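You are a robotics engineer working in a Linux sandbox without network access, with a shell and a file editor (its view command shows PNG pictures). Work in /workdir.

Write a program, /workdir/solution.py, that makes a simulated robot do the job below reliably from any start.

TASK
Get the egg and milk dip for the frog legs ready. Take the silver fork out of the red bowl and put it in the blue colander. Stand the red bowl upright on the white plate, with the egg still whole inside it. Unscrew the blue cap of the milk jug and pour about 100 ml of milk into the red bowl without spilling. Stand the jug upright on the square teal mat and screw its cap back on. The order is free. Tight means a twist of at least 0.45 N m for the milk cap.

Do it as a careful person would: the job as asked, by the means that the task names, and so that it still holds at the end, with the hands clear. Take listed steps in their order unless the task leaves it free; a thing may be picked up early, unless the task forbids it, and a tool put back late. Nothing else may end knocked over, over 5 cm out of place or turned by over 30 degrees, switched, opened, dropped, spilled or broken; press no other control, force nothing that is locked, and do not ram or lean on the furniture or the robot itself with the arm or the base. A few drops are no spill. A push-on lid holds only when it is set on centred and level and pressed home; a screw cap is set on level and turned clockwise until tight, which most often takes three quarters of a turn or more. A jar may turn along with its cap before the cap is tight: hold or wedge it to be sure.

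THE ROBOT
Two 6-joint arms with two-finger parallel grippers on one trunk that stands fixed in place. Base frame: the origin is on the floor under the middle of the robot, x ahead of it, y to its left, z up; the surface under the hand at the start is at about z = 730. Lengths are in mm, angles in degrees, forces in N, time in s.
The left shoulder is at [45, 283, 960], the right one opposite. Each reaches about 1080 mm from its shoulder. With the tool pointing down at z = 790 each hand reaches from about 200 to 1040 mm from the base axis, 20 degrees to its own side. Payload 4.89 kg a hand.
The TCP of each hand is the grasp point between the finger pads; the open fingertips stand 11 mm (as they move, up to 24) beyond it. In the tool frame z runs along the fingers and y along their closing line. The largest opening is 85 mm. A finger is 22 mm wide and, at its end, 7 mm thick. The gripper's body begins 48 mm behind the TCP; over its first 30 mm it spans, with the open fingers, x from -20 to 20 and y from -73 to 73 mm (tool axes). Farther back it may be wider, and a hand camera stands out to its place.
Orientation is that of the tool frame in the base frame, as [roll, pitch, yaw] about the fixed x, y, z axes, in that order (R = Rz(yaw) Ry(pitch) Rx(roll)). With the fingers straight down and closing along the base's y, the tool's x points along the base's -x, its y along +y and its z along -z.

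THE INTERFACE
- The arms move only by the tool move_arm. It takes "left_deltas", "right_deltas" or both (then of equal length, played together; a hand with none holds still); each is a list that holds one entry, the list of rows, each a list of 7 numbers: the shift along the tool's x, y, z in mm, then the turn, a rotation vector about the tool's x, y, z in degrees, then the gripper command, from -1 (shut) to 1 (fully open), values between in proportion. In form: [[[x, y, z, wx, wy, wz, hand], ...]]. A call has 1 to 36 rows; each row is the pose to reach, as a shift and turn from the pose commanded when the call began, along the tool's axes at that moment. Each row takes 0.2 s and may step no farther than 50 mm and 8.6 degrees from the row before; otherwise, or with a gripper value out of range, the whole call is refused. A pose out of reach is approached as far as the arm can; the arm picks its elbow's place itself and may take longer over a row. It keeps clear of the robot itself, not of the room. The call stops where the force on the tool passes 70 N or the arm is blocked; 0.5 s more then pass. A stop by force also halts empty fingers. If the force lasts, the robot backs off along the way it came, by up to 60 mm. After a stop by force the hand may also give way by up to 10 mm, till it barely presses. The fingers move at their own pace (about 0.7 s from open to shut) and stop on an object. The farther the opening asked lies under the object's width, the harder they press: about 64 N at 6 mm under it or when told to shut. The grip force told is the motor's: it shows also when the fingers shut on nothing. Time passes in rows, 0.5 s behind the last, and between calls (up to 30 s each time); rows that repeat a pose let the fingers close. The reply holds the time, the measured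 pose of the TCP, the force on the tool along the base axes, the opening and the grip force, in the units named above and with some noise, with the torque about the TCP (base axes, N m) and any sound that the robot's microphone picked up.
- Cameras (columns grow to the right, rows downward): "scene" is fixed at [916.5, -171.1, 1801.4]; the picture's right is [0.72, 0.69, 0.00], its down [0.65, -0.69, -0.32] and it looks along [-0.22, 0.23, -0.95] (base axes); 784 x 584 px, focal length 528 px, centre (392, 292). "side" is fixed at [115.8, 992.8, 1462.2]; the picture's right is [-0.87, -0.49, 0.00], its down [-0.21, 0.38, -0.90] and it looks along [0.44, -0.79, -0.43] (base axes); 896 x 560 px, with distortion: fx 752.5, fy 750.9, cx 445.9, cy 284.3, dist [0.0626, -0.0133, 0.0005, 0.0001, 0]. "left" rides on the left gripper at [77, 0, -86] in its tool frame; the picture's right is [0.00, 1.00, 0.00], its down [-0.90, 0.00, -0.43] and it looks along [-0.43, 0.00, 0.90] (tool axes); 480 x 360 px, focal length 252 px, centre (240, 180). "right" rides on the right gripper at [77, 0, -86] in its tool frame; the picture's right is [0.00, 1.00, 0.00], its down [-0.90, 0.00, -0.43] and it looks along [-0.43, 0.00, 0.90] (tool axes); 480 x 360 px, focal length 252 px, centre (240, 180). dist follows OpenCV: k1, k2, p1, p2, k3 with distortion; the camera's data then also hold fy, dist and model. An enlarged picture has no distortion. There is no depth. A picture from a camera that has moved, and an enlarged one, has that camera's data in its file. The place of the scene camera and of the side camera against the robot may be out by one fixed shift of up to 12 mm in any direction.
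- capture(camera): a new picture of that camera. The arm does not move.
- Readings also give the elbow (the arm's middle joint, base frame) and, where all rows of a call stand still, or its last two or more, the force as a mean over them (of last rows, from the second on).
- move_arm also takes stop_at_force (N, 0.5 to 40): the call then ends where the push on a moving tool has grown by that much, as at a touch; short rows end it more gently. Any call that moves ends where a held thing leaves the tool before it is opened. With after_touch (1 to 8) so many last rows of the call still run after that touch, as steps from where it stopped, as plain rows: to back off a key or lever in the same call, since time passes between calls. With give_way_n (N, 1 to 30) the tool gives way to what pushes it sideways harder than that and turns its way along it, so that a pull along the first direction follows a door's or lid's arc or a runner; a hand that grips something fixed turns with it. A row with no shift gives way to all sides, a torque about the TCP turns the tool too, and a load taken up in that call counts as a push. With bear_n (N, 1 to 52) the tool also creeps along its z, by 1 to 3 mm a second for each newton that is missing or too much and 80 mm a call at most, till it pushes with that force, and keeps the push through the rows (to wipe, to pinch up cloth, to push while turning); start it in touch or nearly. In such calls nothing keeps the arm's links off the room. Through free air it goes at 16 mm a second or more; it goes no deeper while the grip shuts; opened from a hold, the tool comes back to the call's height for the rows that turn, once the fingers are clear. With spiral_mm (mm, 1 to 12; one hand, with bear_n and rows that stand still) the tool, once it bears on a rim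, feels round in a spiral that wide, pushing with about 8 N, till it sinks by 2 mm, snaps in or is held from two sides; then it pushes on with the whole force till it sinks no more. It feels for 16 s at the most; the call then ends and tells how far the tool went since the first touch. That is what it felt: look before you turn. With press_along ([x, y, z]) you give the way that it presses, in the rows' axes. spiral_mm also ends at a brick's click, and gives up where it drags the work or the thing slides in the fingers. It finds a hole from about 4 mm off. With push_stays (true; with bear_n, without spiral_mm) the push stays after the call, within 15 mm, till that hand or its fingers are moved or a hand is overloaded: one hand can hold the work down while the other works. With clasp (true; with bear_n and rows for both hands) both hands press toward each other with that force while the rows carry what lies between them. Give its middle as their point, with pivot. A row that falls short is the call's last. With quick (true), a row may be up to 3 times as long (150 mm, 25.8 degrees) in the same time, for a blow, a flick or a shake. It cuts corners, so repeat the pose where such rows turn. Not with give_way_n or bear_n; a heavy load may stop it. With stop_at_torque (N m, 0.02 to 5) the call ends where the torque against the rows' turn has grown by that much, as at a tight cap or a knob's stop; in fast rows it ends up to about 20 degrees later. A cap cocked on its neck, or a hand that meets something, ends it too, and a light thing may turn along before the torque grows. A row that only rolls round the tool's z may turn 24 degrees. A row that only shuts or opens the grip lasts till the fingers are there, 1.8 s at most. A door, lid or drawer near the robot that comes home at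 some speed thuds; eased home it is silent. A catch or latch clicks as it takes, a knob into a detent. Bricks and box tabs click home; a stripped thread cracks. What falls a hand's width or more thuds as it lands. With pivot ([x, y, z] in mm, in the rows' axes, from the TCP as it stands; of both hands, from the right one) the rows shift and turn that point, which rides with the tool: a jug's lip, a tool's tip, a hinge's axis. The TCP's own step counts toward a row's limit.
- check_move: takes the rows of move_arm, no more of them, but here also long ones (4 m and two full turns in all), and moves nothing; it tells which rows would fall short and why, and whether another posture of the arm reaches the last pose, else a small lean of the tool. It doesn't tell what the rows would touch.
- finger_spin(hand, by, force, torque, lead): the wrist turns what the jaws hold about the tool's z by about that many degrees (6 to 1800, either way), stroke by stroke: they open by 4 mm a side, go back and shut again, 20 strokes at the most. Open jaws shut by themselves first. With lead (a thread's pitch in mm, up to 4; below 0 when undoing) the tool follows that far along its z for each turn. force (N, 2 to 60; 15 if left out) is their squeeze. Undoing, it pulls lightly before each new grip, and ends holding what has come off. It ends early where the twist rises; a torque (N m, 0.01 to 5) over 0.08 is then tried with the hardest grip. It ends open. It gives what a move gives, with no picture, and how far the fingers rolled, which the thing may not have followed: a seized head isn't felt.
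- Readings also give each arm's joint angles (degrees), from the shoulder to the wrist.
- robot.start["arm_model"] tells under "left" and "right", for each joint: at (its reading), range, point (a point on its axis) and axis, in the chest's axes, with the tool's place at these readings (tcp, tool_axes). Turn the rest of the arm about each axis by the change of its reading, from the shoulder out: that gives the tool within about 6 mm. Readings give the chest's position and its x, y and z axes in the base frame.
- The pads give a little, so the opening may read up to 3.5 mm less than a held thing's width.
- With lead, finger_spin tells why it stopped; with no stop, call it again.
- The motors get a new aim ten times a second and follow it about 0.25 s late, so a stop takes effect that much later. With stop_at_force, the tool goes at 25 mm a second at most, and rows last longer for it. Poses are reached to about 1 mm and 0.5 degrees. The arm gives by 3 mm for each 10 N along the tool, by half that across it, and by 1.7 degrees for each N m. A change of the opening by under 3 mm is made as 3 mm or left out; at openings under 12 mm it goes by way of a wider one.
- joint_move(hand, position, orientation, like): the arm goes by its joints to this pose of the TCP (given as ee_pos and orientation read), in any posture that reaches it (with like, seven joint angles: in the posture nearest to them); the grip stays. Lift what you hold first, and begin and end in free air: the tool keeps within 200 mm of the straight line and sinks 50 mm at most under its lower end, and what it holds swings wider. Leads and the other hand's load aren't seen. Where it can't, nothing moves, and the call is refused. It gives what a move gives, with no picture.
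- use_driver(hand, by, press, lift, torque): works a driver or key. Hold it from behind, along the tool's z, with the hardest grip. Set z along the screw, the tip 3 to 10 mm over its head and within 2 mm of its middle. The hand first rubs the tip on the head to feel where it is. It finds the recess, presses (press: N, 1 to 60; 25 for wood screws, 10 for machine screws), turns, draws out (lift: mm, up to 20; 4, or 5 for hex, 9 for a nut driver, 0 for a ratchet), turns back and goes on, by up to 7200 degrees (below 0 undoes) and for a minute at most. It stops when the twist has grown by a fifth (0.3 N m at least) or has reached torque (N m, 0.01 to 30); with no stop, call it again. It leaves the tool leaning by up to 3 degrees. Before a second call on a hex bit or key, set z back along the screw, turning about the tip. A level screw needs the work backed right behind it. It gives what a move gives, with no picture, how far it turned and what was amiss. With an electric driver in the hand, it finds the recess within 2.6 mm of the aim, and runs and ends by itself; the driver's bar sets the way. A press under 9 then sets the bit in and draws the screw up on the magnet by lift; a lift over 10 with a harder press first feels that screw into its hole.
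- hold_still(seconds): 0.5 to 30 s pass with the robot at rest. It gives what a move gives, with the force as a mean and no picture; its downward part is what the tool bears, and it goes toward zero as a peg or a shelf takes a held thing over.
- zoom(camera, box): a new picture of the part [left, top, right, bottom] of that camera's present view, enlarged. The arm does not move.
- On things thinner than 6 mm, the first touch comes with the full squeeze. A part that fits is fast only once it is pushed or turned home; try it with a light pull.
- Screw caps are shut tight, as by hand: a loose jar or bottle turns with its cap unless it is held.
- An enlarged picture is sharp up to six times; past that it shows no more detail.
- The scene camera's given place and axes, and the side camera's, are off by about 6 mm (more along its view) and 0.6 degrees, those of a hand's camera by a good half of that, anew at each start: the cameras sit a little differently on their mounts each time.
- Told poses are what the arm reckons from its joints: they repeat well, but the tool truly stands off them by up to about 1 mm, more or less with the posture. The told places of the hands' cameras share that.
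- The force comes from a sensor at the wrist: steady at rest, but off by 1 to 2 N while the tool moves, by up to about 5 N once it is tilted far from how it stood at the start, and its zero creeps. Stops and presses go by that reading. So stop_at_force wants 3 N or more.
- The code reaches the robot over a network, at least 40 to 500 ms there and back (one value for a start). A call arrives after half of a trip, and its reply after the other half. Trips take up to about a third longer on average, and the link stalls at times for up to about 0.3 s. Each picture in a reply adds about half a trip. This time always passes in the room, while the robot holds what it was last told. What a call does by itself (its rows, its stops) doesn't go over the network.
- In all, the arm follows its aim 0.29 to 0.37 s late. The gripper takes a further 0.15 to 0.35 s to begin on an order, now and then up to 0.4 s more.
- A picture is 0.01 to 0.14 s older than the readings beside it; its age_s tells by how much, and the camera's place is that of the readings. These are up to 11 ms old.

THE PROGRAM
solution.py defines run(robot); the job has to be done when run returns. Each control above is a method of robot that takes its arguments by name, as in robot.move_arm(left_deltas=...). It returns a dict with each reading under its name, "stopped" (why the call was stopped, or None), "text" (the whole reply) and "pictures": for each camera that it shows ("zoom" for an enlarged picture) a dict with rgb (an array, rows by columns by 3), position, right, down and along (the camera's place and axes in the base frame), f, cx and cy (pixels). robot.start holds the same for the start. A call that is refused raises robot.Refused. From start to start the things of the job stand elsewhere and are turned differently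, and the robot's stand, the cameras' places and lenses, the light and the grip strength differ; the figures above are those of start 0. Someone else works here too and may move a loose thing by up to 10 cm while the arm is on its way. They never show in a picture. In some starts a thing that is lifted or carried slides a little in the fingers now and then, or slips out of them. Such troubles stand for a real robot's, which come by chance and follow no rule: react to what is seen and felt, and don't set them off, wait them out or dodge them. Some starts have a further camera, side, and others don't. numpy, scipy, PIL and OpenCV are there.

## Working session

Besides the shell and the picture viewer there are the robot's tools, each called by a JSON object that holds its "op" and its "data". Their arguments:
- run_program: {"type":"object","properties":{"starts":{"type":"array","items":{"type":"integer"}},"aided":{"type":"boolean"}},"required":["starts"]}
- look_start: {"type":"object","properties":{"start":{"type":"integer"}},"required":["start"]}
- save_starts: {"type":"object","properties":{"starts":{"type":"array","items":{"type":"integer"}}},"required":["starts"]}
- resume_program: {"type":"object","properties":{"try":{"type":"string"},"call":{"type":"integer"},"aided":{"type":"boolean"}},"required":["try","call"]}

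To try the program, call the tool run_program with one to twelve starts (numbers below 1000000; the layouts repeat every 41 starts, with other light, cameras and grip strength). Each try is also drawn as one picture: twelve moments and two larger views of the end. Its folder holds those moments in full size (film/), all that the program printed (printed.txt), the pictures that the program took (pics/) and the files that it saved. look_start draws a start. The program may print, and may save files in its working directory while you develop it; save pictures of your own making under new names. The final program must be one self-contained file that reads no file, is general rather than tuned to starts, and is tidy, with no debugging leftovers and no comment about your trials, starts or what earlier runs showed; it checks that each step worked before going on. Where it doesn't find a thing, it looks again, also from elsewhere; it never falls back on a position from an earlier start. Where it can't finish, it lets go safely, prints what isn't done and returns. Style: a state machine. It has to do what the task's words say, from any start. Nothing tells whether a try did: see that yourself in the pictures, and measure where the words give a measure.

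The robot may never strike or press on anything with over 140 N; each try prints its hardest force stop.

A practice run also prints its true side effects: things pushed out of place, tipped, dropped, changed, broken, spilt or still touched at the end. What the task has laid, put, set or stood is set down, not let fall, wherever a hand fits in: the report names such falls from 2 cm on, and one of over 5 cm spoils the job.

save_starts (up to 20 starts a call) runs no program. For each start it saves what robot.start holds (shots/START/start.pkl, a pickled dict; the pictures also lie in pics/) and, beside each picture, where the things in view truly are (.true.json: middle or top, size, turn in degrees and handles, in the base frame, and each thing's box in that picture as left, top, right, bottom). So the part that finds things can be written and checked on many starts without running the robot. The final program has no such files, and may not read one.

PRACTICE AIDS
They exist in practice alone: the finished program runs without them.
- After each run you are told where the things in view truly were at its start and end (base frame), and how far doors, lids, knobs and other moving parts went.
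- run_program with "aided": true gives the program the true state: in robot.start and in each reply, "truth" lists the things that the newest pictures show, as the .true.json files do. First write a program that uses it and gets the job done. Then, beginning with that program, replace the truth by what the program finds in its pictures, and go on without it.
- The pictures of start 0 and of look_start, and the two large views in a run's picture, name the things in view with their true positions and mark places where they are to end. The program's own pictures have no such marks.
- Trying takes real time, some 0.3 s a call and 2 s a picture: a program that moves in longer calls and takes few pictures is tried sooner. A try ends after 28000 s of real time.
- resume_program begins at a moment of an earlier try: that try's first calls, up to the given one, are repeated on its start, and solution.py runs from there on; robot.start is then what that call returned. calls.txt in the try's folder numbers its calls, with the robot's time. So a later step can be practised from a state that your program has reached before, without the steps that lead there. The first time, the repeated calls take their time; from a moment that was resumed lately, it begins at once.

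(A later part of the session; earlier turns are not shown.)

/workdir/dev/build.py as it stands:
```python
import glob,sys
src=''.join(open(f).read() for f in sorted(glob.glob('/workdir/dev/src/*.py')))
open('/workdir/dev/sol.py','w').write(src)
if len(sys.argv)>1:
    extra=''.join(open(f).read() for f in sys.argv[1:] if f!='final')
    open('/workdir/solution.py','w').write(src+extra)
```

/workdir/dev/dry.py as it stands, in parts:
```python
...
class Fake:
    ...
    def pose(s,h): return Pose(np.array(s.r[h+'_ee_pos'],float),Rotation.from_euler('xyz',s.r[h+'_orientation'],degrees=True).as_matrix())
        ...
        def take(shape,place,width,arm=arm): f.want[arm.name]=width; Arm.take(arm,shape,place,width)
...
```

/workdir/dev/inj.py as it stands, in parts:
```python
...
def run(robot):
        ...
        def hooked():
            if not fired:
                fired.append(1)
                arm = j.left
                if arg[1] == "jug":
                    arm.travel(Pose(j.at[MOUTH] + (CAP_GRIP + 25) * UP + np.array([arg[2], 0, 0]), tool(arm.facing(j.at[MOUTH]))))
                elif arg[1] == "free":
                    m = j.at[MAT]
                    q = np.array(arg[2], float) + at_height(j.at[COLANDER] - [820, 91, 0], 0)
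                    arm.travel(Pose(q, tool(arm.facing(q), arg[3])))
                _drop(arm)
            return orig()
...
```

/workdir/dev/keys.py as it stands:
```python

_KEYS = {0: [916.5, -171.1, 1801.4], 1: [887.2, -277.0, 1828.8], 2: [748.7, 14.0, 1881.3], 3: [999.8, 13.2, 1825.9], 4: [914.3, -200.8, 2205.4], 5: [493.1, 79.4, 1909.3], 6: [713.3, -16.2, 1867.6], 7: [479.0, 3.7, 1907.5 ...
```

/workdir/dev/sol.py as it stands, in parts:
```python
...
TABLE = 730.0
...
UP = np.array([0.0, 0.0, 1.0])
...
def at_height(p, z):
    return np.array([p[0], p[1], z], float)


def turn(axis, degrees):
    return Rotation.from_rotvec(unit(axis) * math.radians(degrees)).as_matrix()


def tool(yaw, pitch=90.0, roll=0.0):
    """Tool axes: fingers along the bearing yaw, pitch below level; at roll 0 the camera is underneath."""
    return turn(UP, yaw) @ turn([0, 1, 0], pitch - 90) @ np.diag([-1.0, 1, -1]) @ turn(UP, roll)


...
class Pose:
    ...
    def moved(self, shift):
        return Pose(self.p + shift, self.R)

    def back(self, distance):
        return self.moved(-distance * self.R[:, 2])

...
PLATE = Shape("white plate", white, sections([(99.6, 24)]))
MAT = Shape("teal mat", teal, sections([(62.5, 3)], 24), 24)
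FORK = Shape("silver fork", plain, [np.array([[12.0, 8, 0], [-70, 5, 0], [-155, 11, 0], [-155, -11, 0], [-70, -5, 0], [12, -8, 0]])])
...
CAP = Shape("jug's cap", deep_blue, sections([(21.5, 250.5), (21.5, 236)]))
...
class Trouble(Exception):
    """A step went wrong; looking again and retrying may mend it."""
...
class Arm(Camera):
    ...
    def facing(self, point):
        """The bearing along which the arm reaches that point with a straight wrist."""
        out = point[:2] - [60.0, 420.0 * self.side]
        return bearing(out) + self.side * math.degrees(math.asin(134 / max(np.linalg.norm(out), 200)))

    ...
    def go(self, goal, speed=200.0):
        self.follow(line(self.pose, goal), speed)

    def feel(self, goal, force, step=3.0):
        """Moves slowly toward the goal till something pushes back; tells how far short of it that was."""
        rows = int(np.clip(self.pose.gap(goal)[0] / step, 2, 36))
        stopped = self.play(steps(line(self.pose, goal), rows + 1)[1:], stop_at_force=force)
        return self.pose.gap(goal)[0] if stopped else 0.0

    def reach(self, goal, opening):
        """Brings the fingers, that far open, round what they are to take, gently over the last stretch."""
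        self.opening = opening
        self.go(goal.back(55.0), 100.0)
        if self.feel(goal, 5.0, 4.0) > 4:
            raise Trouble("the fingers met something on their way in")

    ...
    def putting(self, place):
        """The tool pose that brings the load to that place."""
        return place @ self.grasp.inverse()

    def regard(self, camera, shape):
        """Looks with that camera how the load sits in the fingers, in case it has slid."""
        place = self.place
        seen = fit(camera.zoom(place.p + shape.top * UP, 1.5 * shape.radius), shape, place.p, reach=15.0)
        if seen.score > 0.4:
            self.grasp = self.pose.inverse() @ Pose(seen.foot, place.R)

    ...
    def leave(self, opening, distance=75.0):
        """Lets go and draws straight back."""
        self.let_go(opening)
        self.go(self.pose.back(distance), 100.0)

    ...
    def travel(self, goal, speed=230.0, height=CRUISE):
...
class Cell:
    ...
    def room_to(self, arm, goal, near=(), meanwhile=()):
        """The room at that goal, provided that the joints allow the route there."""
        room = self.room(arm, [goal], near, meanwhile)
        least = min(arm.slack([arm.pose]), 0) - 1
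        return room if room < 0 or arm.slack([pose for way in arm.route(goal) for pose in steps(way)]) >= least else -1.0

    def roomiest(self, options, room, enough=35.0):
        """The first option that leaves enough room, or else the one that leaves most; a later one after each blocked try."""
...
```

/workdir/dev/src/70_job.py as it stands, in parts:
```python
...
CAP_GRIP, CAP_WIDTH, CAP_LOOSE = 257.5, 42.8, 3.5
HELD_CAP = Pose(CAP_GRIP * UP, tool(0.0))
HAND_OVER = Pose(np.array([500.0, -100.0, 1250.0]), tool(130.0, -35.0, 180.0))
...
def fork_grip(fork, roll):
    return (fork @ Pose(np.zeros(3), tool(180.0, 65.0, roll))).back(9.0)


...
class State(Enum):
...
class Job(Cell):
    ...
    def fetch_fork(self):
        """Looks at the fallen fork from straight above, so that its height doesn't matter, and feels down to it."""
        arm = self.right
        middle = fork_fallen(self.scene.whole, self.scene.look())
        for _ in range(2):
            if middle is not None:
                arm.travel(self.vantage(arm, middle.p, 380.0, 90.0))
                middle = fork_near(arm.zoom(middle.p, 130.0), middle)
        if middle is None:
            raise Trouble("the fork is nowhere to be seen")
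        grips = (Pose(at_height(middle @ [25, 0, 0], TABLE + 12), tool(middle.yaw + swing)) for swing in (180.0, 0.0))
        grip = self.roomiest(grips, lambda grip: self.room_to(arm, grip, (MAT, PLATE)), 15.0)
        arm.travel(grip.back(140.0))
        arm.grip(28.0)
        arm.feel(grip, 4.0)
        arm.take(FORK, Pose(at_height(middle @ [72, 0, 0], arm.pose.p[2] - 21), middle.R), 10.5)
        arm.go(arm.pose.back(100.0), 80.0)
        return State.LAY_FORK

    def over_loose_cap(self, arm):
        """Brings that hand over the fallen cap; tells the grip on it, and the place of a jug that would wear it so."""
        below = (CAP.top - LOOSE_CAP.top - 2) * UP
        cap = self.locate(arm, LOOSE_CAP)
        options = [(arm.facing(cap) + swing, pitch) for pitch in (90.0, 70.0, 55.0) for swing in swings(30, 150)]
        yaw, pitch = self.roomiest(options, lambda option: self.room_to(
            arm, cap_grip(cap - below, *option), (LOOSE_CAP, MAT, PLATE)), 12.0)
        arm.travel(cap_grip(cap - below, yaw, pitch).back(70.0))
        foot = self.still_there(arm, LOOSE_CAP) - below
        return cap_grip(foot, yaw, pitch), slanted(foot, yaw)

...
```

```bash
cd /workdir/dev; python3 - <<'E'
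p='src/70_job.py'; s=open(p).read()
a=s.index("        grips = (Pose(at_height(middle @ [25, 0, 0]"); b=s.index("    def over_loose_cap(self, arm):")
s=s[:a]+'''        grips = (fork_grip(Pose(at_height(middle @ [55, 0, 0], TABLE + 6), middle.R), roll) for roll in (0.0, 180.0))
        grip = self.roomiest(grips, lambda grip: self.room_to(arm, grip, (MAT, PLATE)), 15.0)
        arm.travel(grip.moved(135 * UP))
        arm.grip(28.0)
        arm.feel(grip, 4.0)
        arm.take(FORK, Pose(at_height(middle @ [72, 0, 0], arm.pose.p[2] - 25), middle.R), 12.0)
        arm.go(arm.pose.moved(100 * UP), 80.0)
        return State.LAY_FORK

'''+s[b:]
open(p,'w').write(s)
s=open('inj.py').read()
s=s.replace('''                elif arg[1] == "free":''','''                elif arg[1] == "flip":
                    r = j.right
                    r.leave(47.0); r.travel(r.rest); arm.travel(arm.rest)
                    arm.regard(arm, CAP)
                    g = HAND_OVER @ Pose(31 * UP, turn([1, 1, 0], 180.0))
                    arm.travel(arm.putting(g @ HELD_CAP))
                    r.travel(HAND_OVER.back(90)); r.reach(HAND_OVER, 62.0); r.take(CAP, HAND_OVER @ HELD_CAP, CAP_WIDTH)
                    arm.leave(62.0); arm.travel(arm.rest)
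                    q = np.array(arg[2], float)
                    r.travel(Pose(q + 30 * UP, tool(r.facing(q)))); r.feel(Pose(q - 10 * UP, r.pose.R), 4.0); r.leave(60.0); r.travel(r.rest)
                    raise Trouble("injected overturned cap")
                elif arg[1] == "free":''')
open('inj.py','w').write(s)
E
cat > plan.py <<'E'

_PLAN = {0: ("fork", (0.45, 950, 0)), 4: ("fork", (0.4, 900, -30)),
         6: ("cap", ("pour", "free", (620, 330, 900), 90)), 3: ("cap", ("screw_on", "flip", (420, 120, 754))),
         8: ("cap", ("pour", "jug", 0))}
E
python3 build.py; python3 dry.py 0 7;  python3 build.py dbg.py keys.py plan.py inj.py
```

```text
seed 0 start 0 None  263 490 {} []
seed 0 start 7 None  268 500 {} []
```

{"op": "run_program", "data": {"starts": [0,4,6,3,8]}}

```text
start 0: the program ran to its end; ended at 314 s after 139 calls; force stops 0; side effects: none; picture: runs/030_start0/film.png
truly, at the start (base frame, mm): fork middle [844.0, -195.0, 877.0], turned 85.0 degrees; colander middle [820.0, 91.0, 780.0], turned -90.0 degrees; red bowl middle [857.0, -220.0, 861.0], turned -90.0 degrees; dinner plate middle [461.0, -262.0, 742.0], turned -167.0 degrees; milk jug middle [856.0, 282.0, 854.0], turned -66.0 degrees; silicone trivet middle [578.0, 98.0, 732.0], turned 120.0 degrees; milk cap middle [856.0, 282.0, 973.0], turned -66.0 degrees; heat knob middle [585.0, -390.0, 772.0], turned to 0.0 degrees (shut 0.0, open 240.0); dial middle [510.0, 450.0, 778.0], turned to 0.0 degrees (shut 0.0, open 355.0); cast iron skillet middle [857.0, -179.0, 844.0], turned 73.0 degrees
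truly, at the end (base frame, mm): fork middle [822.0, 94.0, 762.0], turned -166.0 degrees; colander middle [828.0, 94.0, 780.0], turned -90.0 degrees; red bowl middle [461.0, -262.0, 775.0], turned -87.0 degrees; dinner plate middle [461.0, -262.0, 742.0], turned -167.0 degrees; milk jug middle [856.0, 282.0, 854.0], turned -66.0 degrees; silicone trivet middle [578.0, 98.0, 732.0], turned 120.0 degrees; hot plate plug middle [500.0, -612.0, 812.0], turned 180.0 degrees; dial middle [510.0, 450.0, 778.0], turned to 0.0 degrees (shut 0.0, open 355.0); kitchen scale tare button middle [484.0, 565.0, 749.0], slid to -0.0 (shut 0.0, open 2.0)
truly, parts that move: heat knob turns from 0 (shut) to 240 (open) degrees: 0 at the start, 0 to 0 on the way, 0 at the end; dial turns from 0 (shut) to 355 (open) degrees: 0 at the start, 0 to 0 on the way, 0 at the end; kitchen scale tare button slides from 0 (shut) to 2 (open) mm: -0 at the start, -0 to -0 on the way, -0 at the end
scenario 0 ('fork', (0.45, 950, 0))
LAY_FORK: the silver fork slipped out of the fingers
Not done: the jug on the mat, the milk in the bowl, the cap tight again

start 4: the program ran to its end; ended at 372 s after 152 calls; force stops 0; side effects: fork was dropped, not set down; picture: runs/030_start4/film.png
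truly, at the start (base frame, mm): fork middle [894.0, -295.0, 877.0], turned 85.0 degrees; colander middle [870.0, -9.0, 780.0], turned -90.0 degrees; red bowl middle [907.0, -320.0, 861.0], turned -90.0 degrees; dinner plate middle [371.0, -207.0, 742.0], turned -91.0 degrees; milk jug middle [906.0, 182.0, 854.0], turned -66.0 degrees; silicone trivet middle [535.0, 186.0, 732.0], turned 99.0 degrees; dial middle [560.0, 350.0, 778.0], turned to 0.0 degrees (shut 0.0, open 355.0); milk cap middle [906.0, 182.0, 973.0], turned -66.0 degrees; heat knob middle [635.0, -490.0, 772.0], turned to 0.0 degrees (shut 0.0, open 240.0); cast iron skillet middle [907.0, -279.0, 844.0], turned 73.0 degrees; kitchen timer middle [560.0, 350.0, 747.0], turned -90.0 degrees
truly, at the end (base frame, mm): fork middle [875.0, -25.0, 763.0], turned -92.0 degrees; colander middle [872.0, -9.0, 780.0], turned -86.0 degrees; red bowl middle [371.0, -207.0, 775.0], turned -92.0 degrees; dinner plate middle [371.0, -207.0, 742.0], turned -91.0 degrees; milk jug middle [906.0, 182.0, 854.0], turned -66.0 degrees; silicone trivet middle [535.0, 186.0, 732.0], turned 99.0 degrees; tongs middle [335.0, -465.0, 745.0], turned -90.0 degrees; hot plate plug middle [550.0, -712.0, 812.0], turned 180.0 degrees
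truly, parts that move: dial turns from 0 (shut) to 355 (open) degrees: 0 at the start, 0 to 0 on the way, 0 at the end; heat knob turns from 0 (shut) to 240 (open) degrees: 0 at the start, 0 to 0 on the way, 0 at the end; kitchen scale tare button slides from 0 (shut) to 2 (open) mm: -0 at the start, -0 to -0 on the way, -0 at the end
scenario 4 ('fork', (0.4, 900, -30))
LAY_FORK: the silver fork slipped out of the fingers
LAY_FORK: the silver fork slipped out of the fingers
Not done: the jug on the mat, the milk in the bowl, the cap tight again

start 6: the program ran to its end; ended at 584 s after 291 calls; force stops 0; side effects: none; picture: runs/030_start6/film.png
truly, at the start (base frame, mm): fork middle [844.0, -245.0, 877.0], turned 85.0 degrees; colander middle [820.0, 41.0, 780.0], turned -90.0 degrees; red bowl middle [857.0, -270.0, 861.0], turned -90.0 degrees; dinner plate middle [368.0, -95.0, 742.0], turned -93.0 degrees; milk jug middle [856.0, 232.0, 854.0], turned -66.0 degrees; silicone trivet middle [588.0, 153.0, 732.0], turned -12.0 degrees; milk cap middle [856.0, 232.0, 973.0], turned -66.0 degrees
truly, at the end (base frame, mm): fork middle [811.0, 41.0, 762.0], turned -166.0 degrees; colander middle [818.0, 40.0, 780.0], turned -90.0 degrees; red bowl middle [368.0, -95.0, 775.0], turned -89.0 degrees; dinner plate middle [368.0, -95.0, 742.0], turned -93.0 degrees; milk jug middle [590.0, 148.0, 858.0], turned -102.0 degrees; silicone trivet middle [588.0, 152.0, 732.0], turned -12.0 degrees; hot plate plug middle [500.0, -662.0, 812.0], turned 180.0 degrees; dial middle [510.0, 400.0, 778.0], turned to 0.0 degrees (shut 0.0, open 355.0); kitchen scale tare button middle [484.0, 515.0, 749.0], slid to -0.0 (shut 0.0,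 open 2.0); tongs middle [285.0, -415.0, 745.0], turned -90.0 degrees
truly, parts that move: dial turns from 0 (shut) to 355 (open) degrees: 0 at the start, 0 to 0 on the way, 0 at the end; kitchen scale tare button slides from 0 (shut) to 2 (open) mm: -0 at the start, -0 to -0 on the way, -0 at the end; heat knob turns from 0 (shut) to 240 (open) degrees: 0 at the start, 0 to 0 on the way, 0 at the end
scenario 6 ('cap', ('pour', 'free', (620, 330, 900), 90))
POUR: the jug's cap slipped out of the fingers
Poured about 96 ml.
The dip is ready.

start 3: the program ran to its end; ended at 726 s after 319 calls; force stops 0; side effects: none; picture: runs/030_start3/film.png
truly, at the start (base frame, mm): fork middle [945.0, -345.0, 877.0], turned 85.0 degrees; colander middle [920.0, -59.0, 780.0], turned -90.0 degrees; red bowl middle [957.0, -370.0, 861.0], turned -90.0 degrees; dinner plate middle [466.0, -193.0, 742.0], turned 53.0 degrees; milk jug middle [956.0, 132.0, 854.0], turned -66.0 degrees; silicone trivet middle [611.0, 33.0, 732.0], turned 171.0 degrees; dial middle [610.0, 300.0, 778.0], turned to 0.0 degrees (shut 0.0, open 355.0); kitchen timer middle [610.0, 300.0, 747.0], turned -90.0 degrees
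truly, at the end (base frame, mm): fork middle [910.0, -59.0, 763.0], turned -165.0 degrees; colander middle [918.0, -60.0, 780.0], turned -90.0 degrees; red bowl middle [467.0, -191.0, 775.0], turned -91.0 degrees; dinner plate middle [466.0, -193.0, 742.0], turned 53.0 degrees; milk jug middle [612.0, 28.0, 858.0], turned -110.0 degrees; silicone trivet middle [611.0, 33.0, 732.0], turned 171.0 degrees; tongs middle [385.0, -515.0, 745.0], turned -90.0 degrees
truly, parts that move: dial turns from 0 (shut) to 355 (open) degrees: 0 at the start, 0 to 0 on the way, 0 at the end; kitchen scale tare button slides from 0 (shut) to 2 (open) mm: -0 at the start, -0 to -0 on the way, -0 at the end; heat knob turns from 0 (shut) to 240 (open) degrees: 0 at the start, 0 to 0 on the way, 0 at the end
scenario 3 ('cap', ('screw_on', 'flip', (420, 120, 754)))
Poured about 94 ml.
SCREW_ON: injected overturned cap
The dip is ready.

start 8: the program ran to its end; ended at 548 s after 275 calls; force stops 0; side effects: none; picture: runs/030_start8/film.png
truly, at the start (base frame, mm): fork middle [895.0, -345.0, 877.0], turned 85.0 degrees; colander middle [870.0, -59.0, 780.0], turned -90.0 degrees; red bowl middle [907.0, -370.0, 861.0], turned -90.0 degrees; dinner plate middle [474.0, -121.0, 742.0], turned -112.0 degrees; milk jug middle [906.0, 132.0, 854.0], turned -66.0 degrees; silicone trivet middle [709.0, 223.0, 732.0], turned -125.0 degrees; dial middle [560.0, 300.0, 778.0], turned to 0.0 degrees (shut 0.0, open 355.0); milk cap middle [906.0, 132.0, 973.0], turned -66.0 degrees; kitchen timer middle [560.0, 300.0, 747.0], turned -90.0 degrees; standing whisk middle [765.0, 434.0, 851.0], turned -90.0 degrees; kitchen scale tare button middle [534.0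, 415.0, 749.0], slid to -0.0 (shut 0.0, open 2.0); paper towel roll middle [887.0, 377.0, 880.0], turned -90.0 degrees
truly, at the end (base frame, mm): fork middle [866.0, -59.0, 762.0], turned -165.0 degrees; colander middle [868.0, -59.0, 780.0], turned -90.0 degrees; red bowl middle [474.0, -120.0, 775.0], turned -95.0 degrees; dinner plate middle [474.0, -121.0, 742.0], turned -112.0 degrees; milk jug middle [711.0, 217.0, 858.0], turned -105.0 degrees; silicone trivet middle [709.0, 224.0, 732.0], turned -125.0 degrees; tongs middle [335.0, -515.0, 745.0], turned -90.0 degrees
truly, parts that move: dial turns from 0 (shut) to 355 (open) degrees: 0 at the start, 0 to 0 on the way, 0 at the end; kitchen scale tare button slides from 0 (shut) to 2 (open) mm: -0 at the start, -0 to -0 on the way, -0 at the end; heat knob turns from 0 (shut) to 240 (open) degrees: 0 at the start, 0 to 0 on the way, 0 at the end
scenario 8 ('cap', ('pour', 'jug', 0))
POUR: the jug's cap slipped out of the fingers
Poured about 104 ml.
The dip is ready.
```

```bash
cd /workdir/runs; for s in 0 4; do grep -E "lay_fork|fetch_fork" 030_start$s/log.txt | grep -v zoom | tail -13| sed 's/move_arm  play//; s/<run.* \(left\|right\) p/ \1 p/' | cut -c1-200; echo; done; for s in 3 6 8; do grep "spin<screw_on" 030_start$s/log.txt | cut -c1-220; grep "cap" 030_start$s/seen.txt | tail -2; done
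```

```text
123 t273.6 <feel<fetch_fork right p[626, -49, 823] w28.0 g0.0 F[-0.3, 1.5, -0.6] M[-0.14, -0.02, 0.02] STOP stopped in row 17 (right hand): the force on the tool changed by as much as was asked; the c
124 t275.7 <grip<take<fetch_fork right p[626, -49, 824] w13.2 g63.8 F[0.4, 1.1, 0.4] M[-0.21, 0.0, 0.0]
125 t278.9 <follow<go<fetch_fork right p[625, -50, 923] w13.2 g64.1 F[0.0, -0.2, -1.4] M[-0.01, 0.01, -0.01]
127 t282.2 <follow<travel<lay_fork<lay_fork right p[625, -50, 1090] w13.2 g63.8 F[0.4, -0.7, -1.3] M[0.07, 0.07, -0.04]
128 t288.3 <follow<travel<lay_fork<lay_fork right p[745, 72, 1090] w13.2 g63.4 F[-1.0, -1.5, -1.5] M[0.23, -0.18, 0.06]
129 t291.2 <follow<travel<lay_fork<lay_fork right p[746, 71, 916] w13.2 g63.2 F[-1.3, -1.1, -0.8] M[0.16, -0.19, 0.04]
131 t294.2 <follow<go<lay_fork<lay_fork right p[761, 75, 854] w13.2 g63.4 F[-1.5, -0.9, -1.2] M[0.14, -0.23, 0.04]
132 t298.1 <feel<lay_fork<lay_fork right p[770, 78, 810] w13.2 g63.4 F[-2.0, -0.9, -1.0] M[0.14, -0.31, 0.04]
133 t300.2 <grip<let_go<leave<lay_fork<lay_fork right p[770, 78, 810] w30.5 g0.1 F[-1.8, -0.8, -1.1] M[0.13, -0.3, 0.03]
134 t302.9 <follow<go<leave<lay_fork<lay_fork right p[753, 74, 882] w30.5 g0.1 F[-1.8, -0.3, -1.2] M[0.08, -0.3, -0.01]
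135 t305.7 <follow<travel<locate<fork_is_laid<lay_fork right p[753, 74, 1089] w84.8 g0.0 F[-1.6, -0.8, -1.1] M[0.13, -0.27, 0.02]
136 t307.8 <follow<travel<locate<fork_is_laid<lay_fork right p[759, 62, 1078] w84.8 g0.1 F[-1.3, -1.4, -1.1] M[0.23, -0.25, 0.06]
139 t313.6 <follow<travel<fork_is_laid<lay_fork<lay_fork right p[361, -521, 1169] w84.8 g0.1 F[-0.7, -0.6, -1.3] M[0.1, -0.1, 0.0]

117 t278.1 <follow<travel<fetch_fork right p[636, -109, 1090] w85.2 g0.0 F[0.9, 0.4, 0.0] M[-0.04, 0.1, 0.01]
118 t280.2 <follow<travel<fetch_fork right p[637, -110, 1044] w85.2 g0.1 F[0.8, 0.5, 0.3] M[-0.08, 0.09, 0.02]
120 t283.0 <follow<travel<fetch_fork right p[637, -110, 1090] w85.2 g0.1 F[1.2, 0.3, -0.5] M[-0.04, 0.18, -0.01]
121 t289.1 <follow<travel<fetch_fork right p[618, -87, 1090] w85.2 g0.0 F[1.4, 0.4, -0.3] M[-0.04, 0.18, -0.03]
122 t291.9 <follow<travel<fetch_fork right p[618, -87, 880] w85.2 g0.1 F[1.6, 0.7, -0.1] M[-0.07, 0.19, -0.01]
123 t294.6 <grip<fetch_fork right p[618, -87, 880] w28.0 g0.0 F[1.5, 0.7, -0.2] M[-0.07, 0.19, -0.02]
124 t302.5 <feel<fetch_fork right p[618, -88, 756] w28.0 g0.1 F[1.1, 0.4, 1.0] M[-0.02, 0.14, -0.01] STOP stopped in row 35 (right hand): the force on the tool changed by as much as was asked; the com
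125 t304.7 <grip<take<fetch_fork right p[617, -87, 756] w12.8 g59.5 F[1.1, 0.6, 1.9] M[-0.05, 0.12, -0.01]
126 t308.0 <follow<go<fetch_fork right p[617, -87, 855] w12.8 g59.8 F[0.9, 0.3, -1.7] M[-0.04, 0.16, -0.03]
128 t312.0 <follow<travel<lay_fork<lay_fork right p[618, -87, 1090] w12.8 g59.6 F[1.3, 0.5, -1.4] M[-0.07, 0.2, -0.04]
129 t317.1 <follow<travel<lay_fork<lay_fork right p[707, -59, 1090] w12.8 g60.1 F[0.0, -0.7, -0.2] M[0.11, 0.0, 0.03]
130 t322.1 <follow<travel<lay_fork<lay_fork right p[796, -30, 1090] w12.8 g59.3 F[-0.4, -0.8, -0.2] M[0.08, -0.03, 0.05]
131 t324.0 <follow<travel<lay_fork<lay_fork right p[796, -30, 1010] w0.0 g48.0 F[0.1, -0.3, 0.9] M[0.03, 0.03, 0.05] STOP stopped in row 5 (right hand): the held thing left the tool; the commanded pos

306 t702.7 finger_spin  spin<screw_on<hooked<run<run<<module> left p[611, 31, 993] w62.4 g0.0 F[0.8, 0.7, -0.3] M[-0.08, 0.11, -0.02] STOP the twist at the wrist rose to the torque asked for fingers rolled=253.0 || finge
312 left jug's cap [612.4, 33.6, 733.1] -> [611.9, 28.6, 733.5] 
318 scene jug's cap [611.9, 28.6, 733.5] -> [615.2, 32.0, 733.6] 
278 t562.5 finger_spin  spin<screw_on<run<run<<module><_run_code left p[588, 152, 993] w63.6 g0.0 F[-1.1, -0.4, 0.5] M[0.07, -0.15, 0.0] STOP the twist at the wrist rose to the torque asked for fingers rolled=249.0 || fi
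284 left jug's cap [588.7, 154.2, 733.7] -> [589.3, 148.0, 734.2] 
290 scene jug's cap [589.3, 148.0, 734.2] -> [592.9, 146.4, 734.7] 
262 t524.9 finger_spin  spin<screw_on<run<run<<module><_run_code left p[708, 222, 994] w63.2 g0.1 F[-0.5, -0.2, 0.6] M[0.03, -0.08, -0.02] STOP the twist at the wrist rose to the torque asked for fingers rolled=275.0 || 
268 left jug's cap [710.0, 223.7, 734.0] -> [711.0, 216.7, 735.2] 
274 scene jug's cap [711.0, 216.7, 735.2] -> [711.2, 216.7, 730.0] 
```

```bash
cd /workdir/dev; python3 build.py; export OMP_NUM_THREADS=1 OPENBLAS_NUM_THREADS=1; (for k in 5 6 7; do python3 dry.py s$k; done) > /tmp/d1.txt 2>&1 & (for k in 9 10 11; do python3 dry.py s$k mv; done) > /tmp/d2.txt 2>&1; wait; cat /tmp/d1.txt /tmp/d2.txt | cut -c1-260
```

```text
seed 10 start 2 jug [856. 355. 730.] 159 352 {} ['POUR: no pose leaves the arm room', 'POUR: no pose leaves the arm room', 'POUR: no pose leaves the arm room', 'POUR: no pose leaves the arm room', 'POUR: no pose leaves the arm room', 'Not done: the jug on the 
seed 10 start 32 jug [1019.  130.  730.] 114 252 {} ['TAKE_JUG: no pose leaves the arm room', 'TAKE_JUG: no pose leaves the arm room', 'TAKE_JUG: no pose leaves the arm room', 'TAKE_JUG: no pose leaves the arm room', 'TAKE_JUG: no pose leaves the arm room', 'N
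seed 11 start 8 jug [907. 230. 730.] 262 492 {'towel': (1, 'TAKE_JUG', 'left')} []
seed 11 start 19 plate [614. 136. 730.] 159 347 {} ['POUR: no pose leaves the arm room', 'POUR: no pose leaves the arm room', 'POUR: no pose leaves the arm room', 'POUR: no pose leaves the arm room', 'POUR: no pose leaves the arm room', 'Not done: the jug on t
seed 11 start 28 jug [1047.  217.  730.] 114 254 {} ['TAKE_JUG: no pose leaves the arm room', 'TAKE_JUG: no pose leaves the arm room', 'TAKE_JUG: no pose leaves the arm room', 'TAKE_JUG: no pose leaves the arm room', 'TAKE_JUG: no pose leaves the arm room', 'N
```

```bash
cd /workdir/dev; wc -l src/*.py; cat t41.py; cat dry.py
```

```text
  105 src/10_head.py
   99 src/20_view.py
  148 src/30_shapes.py
  108 src/40_parts.py
  309 src/50_arm.py
  135 src/60_cell.py
  613 src/70_job.py
 1517 total
import sys, sol, traceback; import dry as D
from dry import *
seed,s=int(sys.argv[1]),int(sys.argv[2])
D.rng=np.random.default_rng(seed*1000+s); W=world(s); W['o']=W['jug']-[856,282,730]; n=shove(W); print({k:np.round(v) for k,v in W.items()})
def parts(self,arm,poses,near=(),meanwhile=()):
    sl=arm.slack(poses)
    if sl<0: return ('slack',round(max(sl,-999)),[None if posture(arm.side,p) is None else posture(arm.side,p)[0].round().tolist() for p in (poses[0],poses[-1])])
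    other=self.left if arm is self.right else self.right
    balls=np.vstack([arm.balls(p) for p in poses])
    d={'slack':3*sl,'trunk':beside(balls,*ROBOT_PARTS[0]),'base':beside(balls,*ROBOT_PARTS[1]),'other':min(between(balls,other.balls(p)) for p in meanwhile or [other.pose])}
    for sh,f in self.at.items():
        if sh not in near: d[sh.name]=beside(balls,at_height(f,0),max(sh.radius,60),f[2]+sh.top)
    k=min(d,key=d.get); return (k,round(d[k]))
hist=[]
r0=Cell.room
def room(self,arm,poses,near=(),meanwhile=()):
    hist.append((arm.name,poses[-1].p.round().tolist(),parts(self,arm,poses,near,meanwhile))); return r0(self,arm,poses,near,meanwhile)
Cell.room=room
def rec(self):
    for h in hist[-int(sys.argv[3]):]: print(h)
    raise SystemExit
Job.recover=rec
D.dry(load(s),W)
"""kinematic dry run with perception stubbed by truth"""
import sys, time, sol
from sol import *
from common import load, truth
rng=np.random.default_rng(0); NOISE=1
class Refused(Exception): pass
class Fake:
    Refused=Refused
    def __init__(s,S):
        s.start={k:v for k,v in S.items() if k!='pictures'}; s.P=S['pictures']; s.r=dict(s.start); s.n=0; s.job=None; s.worst={}; s.t=0
    def pose(s,h): return Pose(np.array(s.r[h+'_ee_pos'],float),Rotation.from_euler('xyz',s.r[h+'_orientation'],degrees=True).as_matrix())
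    def rep(s,**k): s.n+=1; s.t+=0.8; s.r['time']=s.t; return {**s.r,'stopped':None,**k}
    def capture(s,camera): return s.rep(pictures={camera:s.P[camera]})
    def zoom(s,camera,box): return s.rep(pictures={'zoom':s.P[camera]})
    def hold_still(s,seconds): s.t+=seconds; return s.rep()
    def finger_spin(s,hand,by,**k): return s.rep(**{'stopped':'come off' if by<0 else 'torque asked for','fingers rolled':250})
    def move_arm(s,left_deltas=None,right_deltas=None,stop_at_force=None):
        h='left' if left_deltas else 'right'; rows=(left_deltas or right_deltas)[0]; assert len(rows)<=36,len(rows)
        P0=s.pose(h); last=P0; j=s.job; arm=getattr(j,h); oth=j.left if h=='right' else j.right
        if stop_at_force and arm.load in (BOWL,JUG,CAP): rows=rows[:-11]
        for r in rows:
            P=P0@Pose(np.array(r[:3]),Rotation.from_rotvec(r[3:6],degrees=True).as_matrix()); d,a=last.gap(P); assert d<=50 and a<=8.6,(d,a)
            sl=arm.slack([last,P]); last=P; B=arm.balls(P); O=oth.balls(oth.pose)
            g={'slack':sl,'arms':between(B[:-2] if arm.load is None else arm.balls(P)[:34],O[:34]) if s.state in('UNSCREW','SCREW_ON') else between(B,O)}
            for n,(f,rad,top) in s.clutter.items(): g[n]=beside(B,np.array([*f,0.]),rad,top)
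            for k,v in g.items():
                if v<s.worst.get(k,(1e9,))[0]: s.worst[k]=(round(max(v,-999)),s.state,h)
        s.t+=0.2*len(rows)
        P=P@Pose(rng.normal(0,0.6*NOISE,3),Rotation.from_rotvec(rng.normal(0,0.15*NOISE,3),degrees=True).as_matrix())
        s.r[h+'_ee_pos']=P.p.tolist(); s.r[h+'_orientation']=Rotation.from_matrix(P.R).as_euler('xyz',degrees=True).tolist()
        w=(r[6]+1)*42.5; s.r[h+'_grip_width']=w if w>1 else s.want[h]
        return s.rep(stopped='touch' if stop_at_force and arm.load in (BOWL,JUG,CAP) else None)
def dry(S,W,handle=-111,fork=85,verbose=False):
    f=Fake(S); f.want={}; f.state=''; o=W['o'][:2]
    f.clutter={'towel':(o+[837,527],75,1050),'whisk':(o+[715,584],35,975),'timer':(o+[510,450],30,780),'crate':(o+[1170,60],200,965),'stove':(o+[810,-275],215,818)}
    class J(Job):
        def glance(s,cam,shape,within=25):
            s.link.call('capture',camera='scene')
            s.at[shape]=W[{BOWL:'bowl',PLATE:'plate',MAT:'mat',COLANDER:'col',CAP:'jug',MOUTH:'jug'}[shape]]+rng.normal(0,1.0*NOISE,3)*[1,1,.3]; return s.at[shape]
    def find_(view,shape,*a,**k): return Sighting(W[{BOWL:'bowl',PLATE:'plate',MAT:'mat',COLANDER:'col',CAP:'jug',MOUTH:'jug'}[shape]].copy(),0,1)
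    sol.find=find_; sol.fit=lambda v,sh,foot,*a,**k:Sighting(foot,0,1); sol.calibrate=lambda v,p,z:(SAME,p[0],0)
    W['h']=handle; W['f']=fork; sol.jug_in_fingers=lambda v,j:j; sol.handle_bearing=lambda v,ft:W['h']+rng.normal(0,2*NOISE)
    sol.fork_in_bowl=lambda v,b:slanted(b+67*heading(W['f'])+79*UP,W['f'],34); sol.egg_in_bowl=lambda v,b:b; sol.fork_in_colander=lambda v,c:SAME
    sol.milk_level=lambda v,b:(W.__setitem__('m',max(W.get('m',0),np.degrees(np.arccos(j.right.place.R[2,2]))-92)*1) or W['m']*3)
    j=J(f); f.job=j
    for arm in (j.left,j.right):
        def take(shape,place,width,arm=arm): f.want[arm.name]=width; Arm.take(arm,shape,place,width)
        def let_go(o,arm=arm):
            if arm.load is BOWL: W['bowl']=arm.place.p; W['f']+=arm.place.yaw
            if arm.load is JUG: W['jug']=at_height(arm.place.p,734); W['h']=arm.place.yaw
            Arm.let_go(arm,o)
        arm.take=take; arm.let_go=let_go
    for st in State:
        if st is not State.DONE:
            def wrapd(m=getattr(j,st.name.lower()),n=st.name):
                f.state=n; return m()
            setattr(j,st.name.lower(),wrapd)
    f.msgs=[]; sol.print=lambda *a:f.msgs.append(a[0]) if not a[0].startswith(('   t','Poured','The dip')) else None
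    j.run(); return f
def world(s):
    T=truth(s); g=lambda n,z:at_height(T[n]['centre'],z)
    return dict(bowl=g('red bowl',823),plate=g('dinner plate',730),mat=g('silicone trivet',730),col=g('colander',730),jug=g('milk jug',730))
def shove(W):
    """moves one loose thing by up to 10 cm to a free place"""
    rad=dict(plate=100,mat=80,col=118,jug=62); o=(W['jug']-[856,282,730])
    fixed=[(o+[837,527,0],75),(o+[715,584,0],35),(o+[510,450,0],30),(o+[573,612,0],110),(o+[1170,60,0],200),(o+[770,-275,0],190)]
    for _ in range(100):
        n=rng.choice(['plate','mat','col','jug']); q=W[n]+heading(rng.uniform(0,360))*rng.uniform(40,100)
        if q[0]>290 and all(apart(q,W[m])>rad[n]+rad[m] for m in rad if m!=n) and all(apart(q,c)>rad[n]+r for c,r in fixed):
            W[n]=q; return n
if __name__=='__main__':
    a=sys.argv[1:]; seed=0; mv=False
    if a and a[0].startswith('s'): seed=int(a.pop(0)[1:])
    if a and a[0]=='mv': mv=True; a.pop(0)
    for s in map(int,a) if a else range(41):
        rng=np.random.default_rng(seed*1000+s); W=world(s); W['o']=W['jug']-[856,282,730]; n=shove(W) if mv else None; w0=W[n].round() if n else ''
        f=dry(load(s),W); bad={k:v for k,v in f.worst.items() if v[0]<(10 if k!='slack' else -1)}
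        if bad or f.msgs or a: print('seed',seed,'start',s,n,w0,f.n,round(f.t),bad,f.msgs,flush=True)
```

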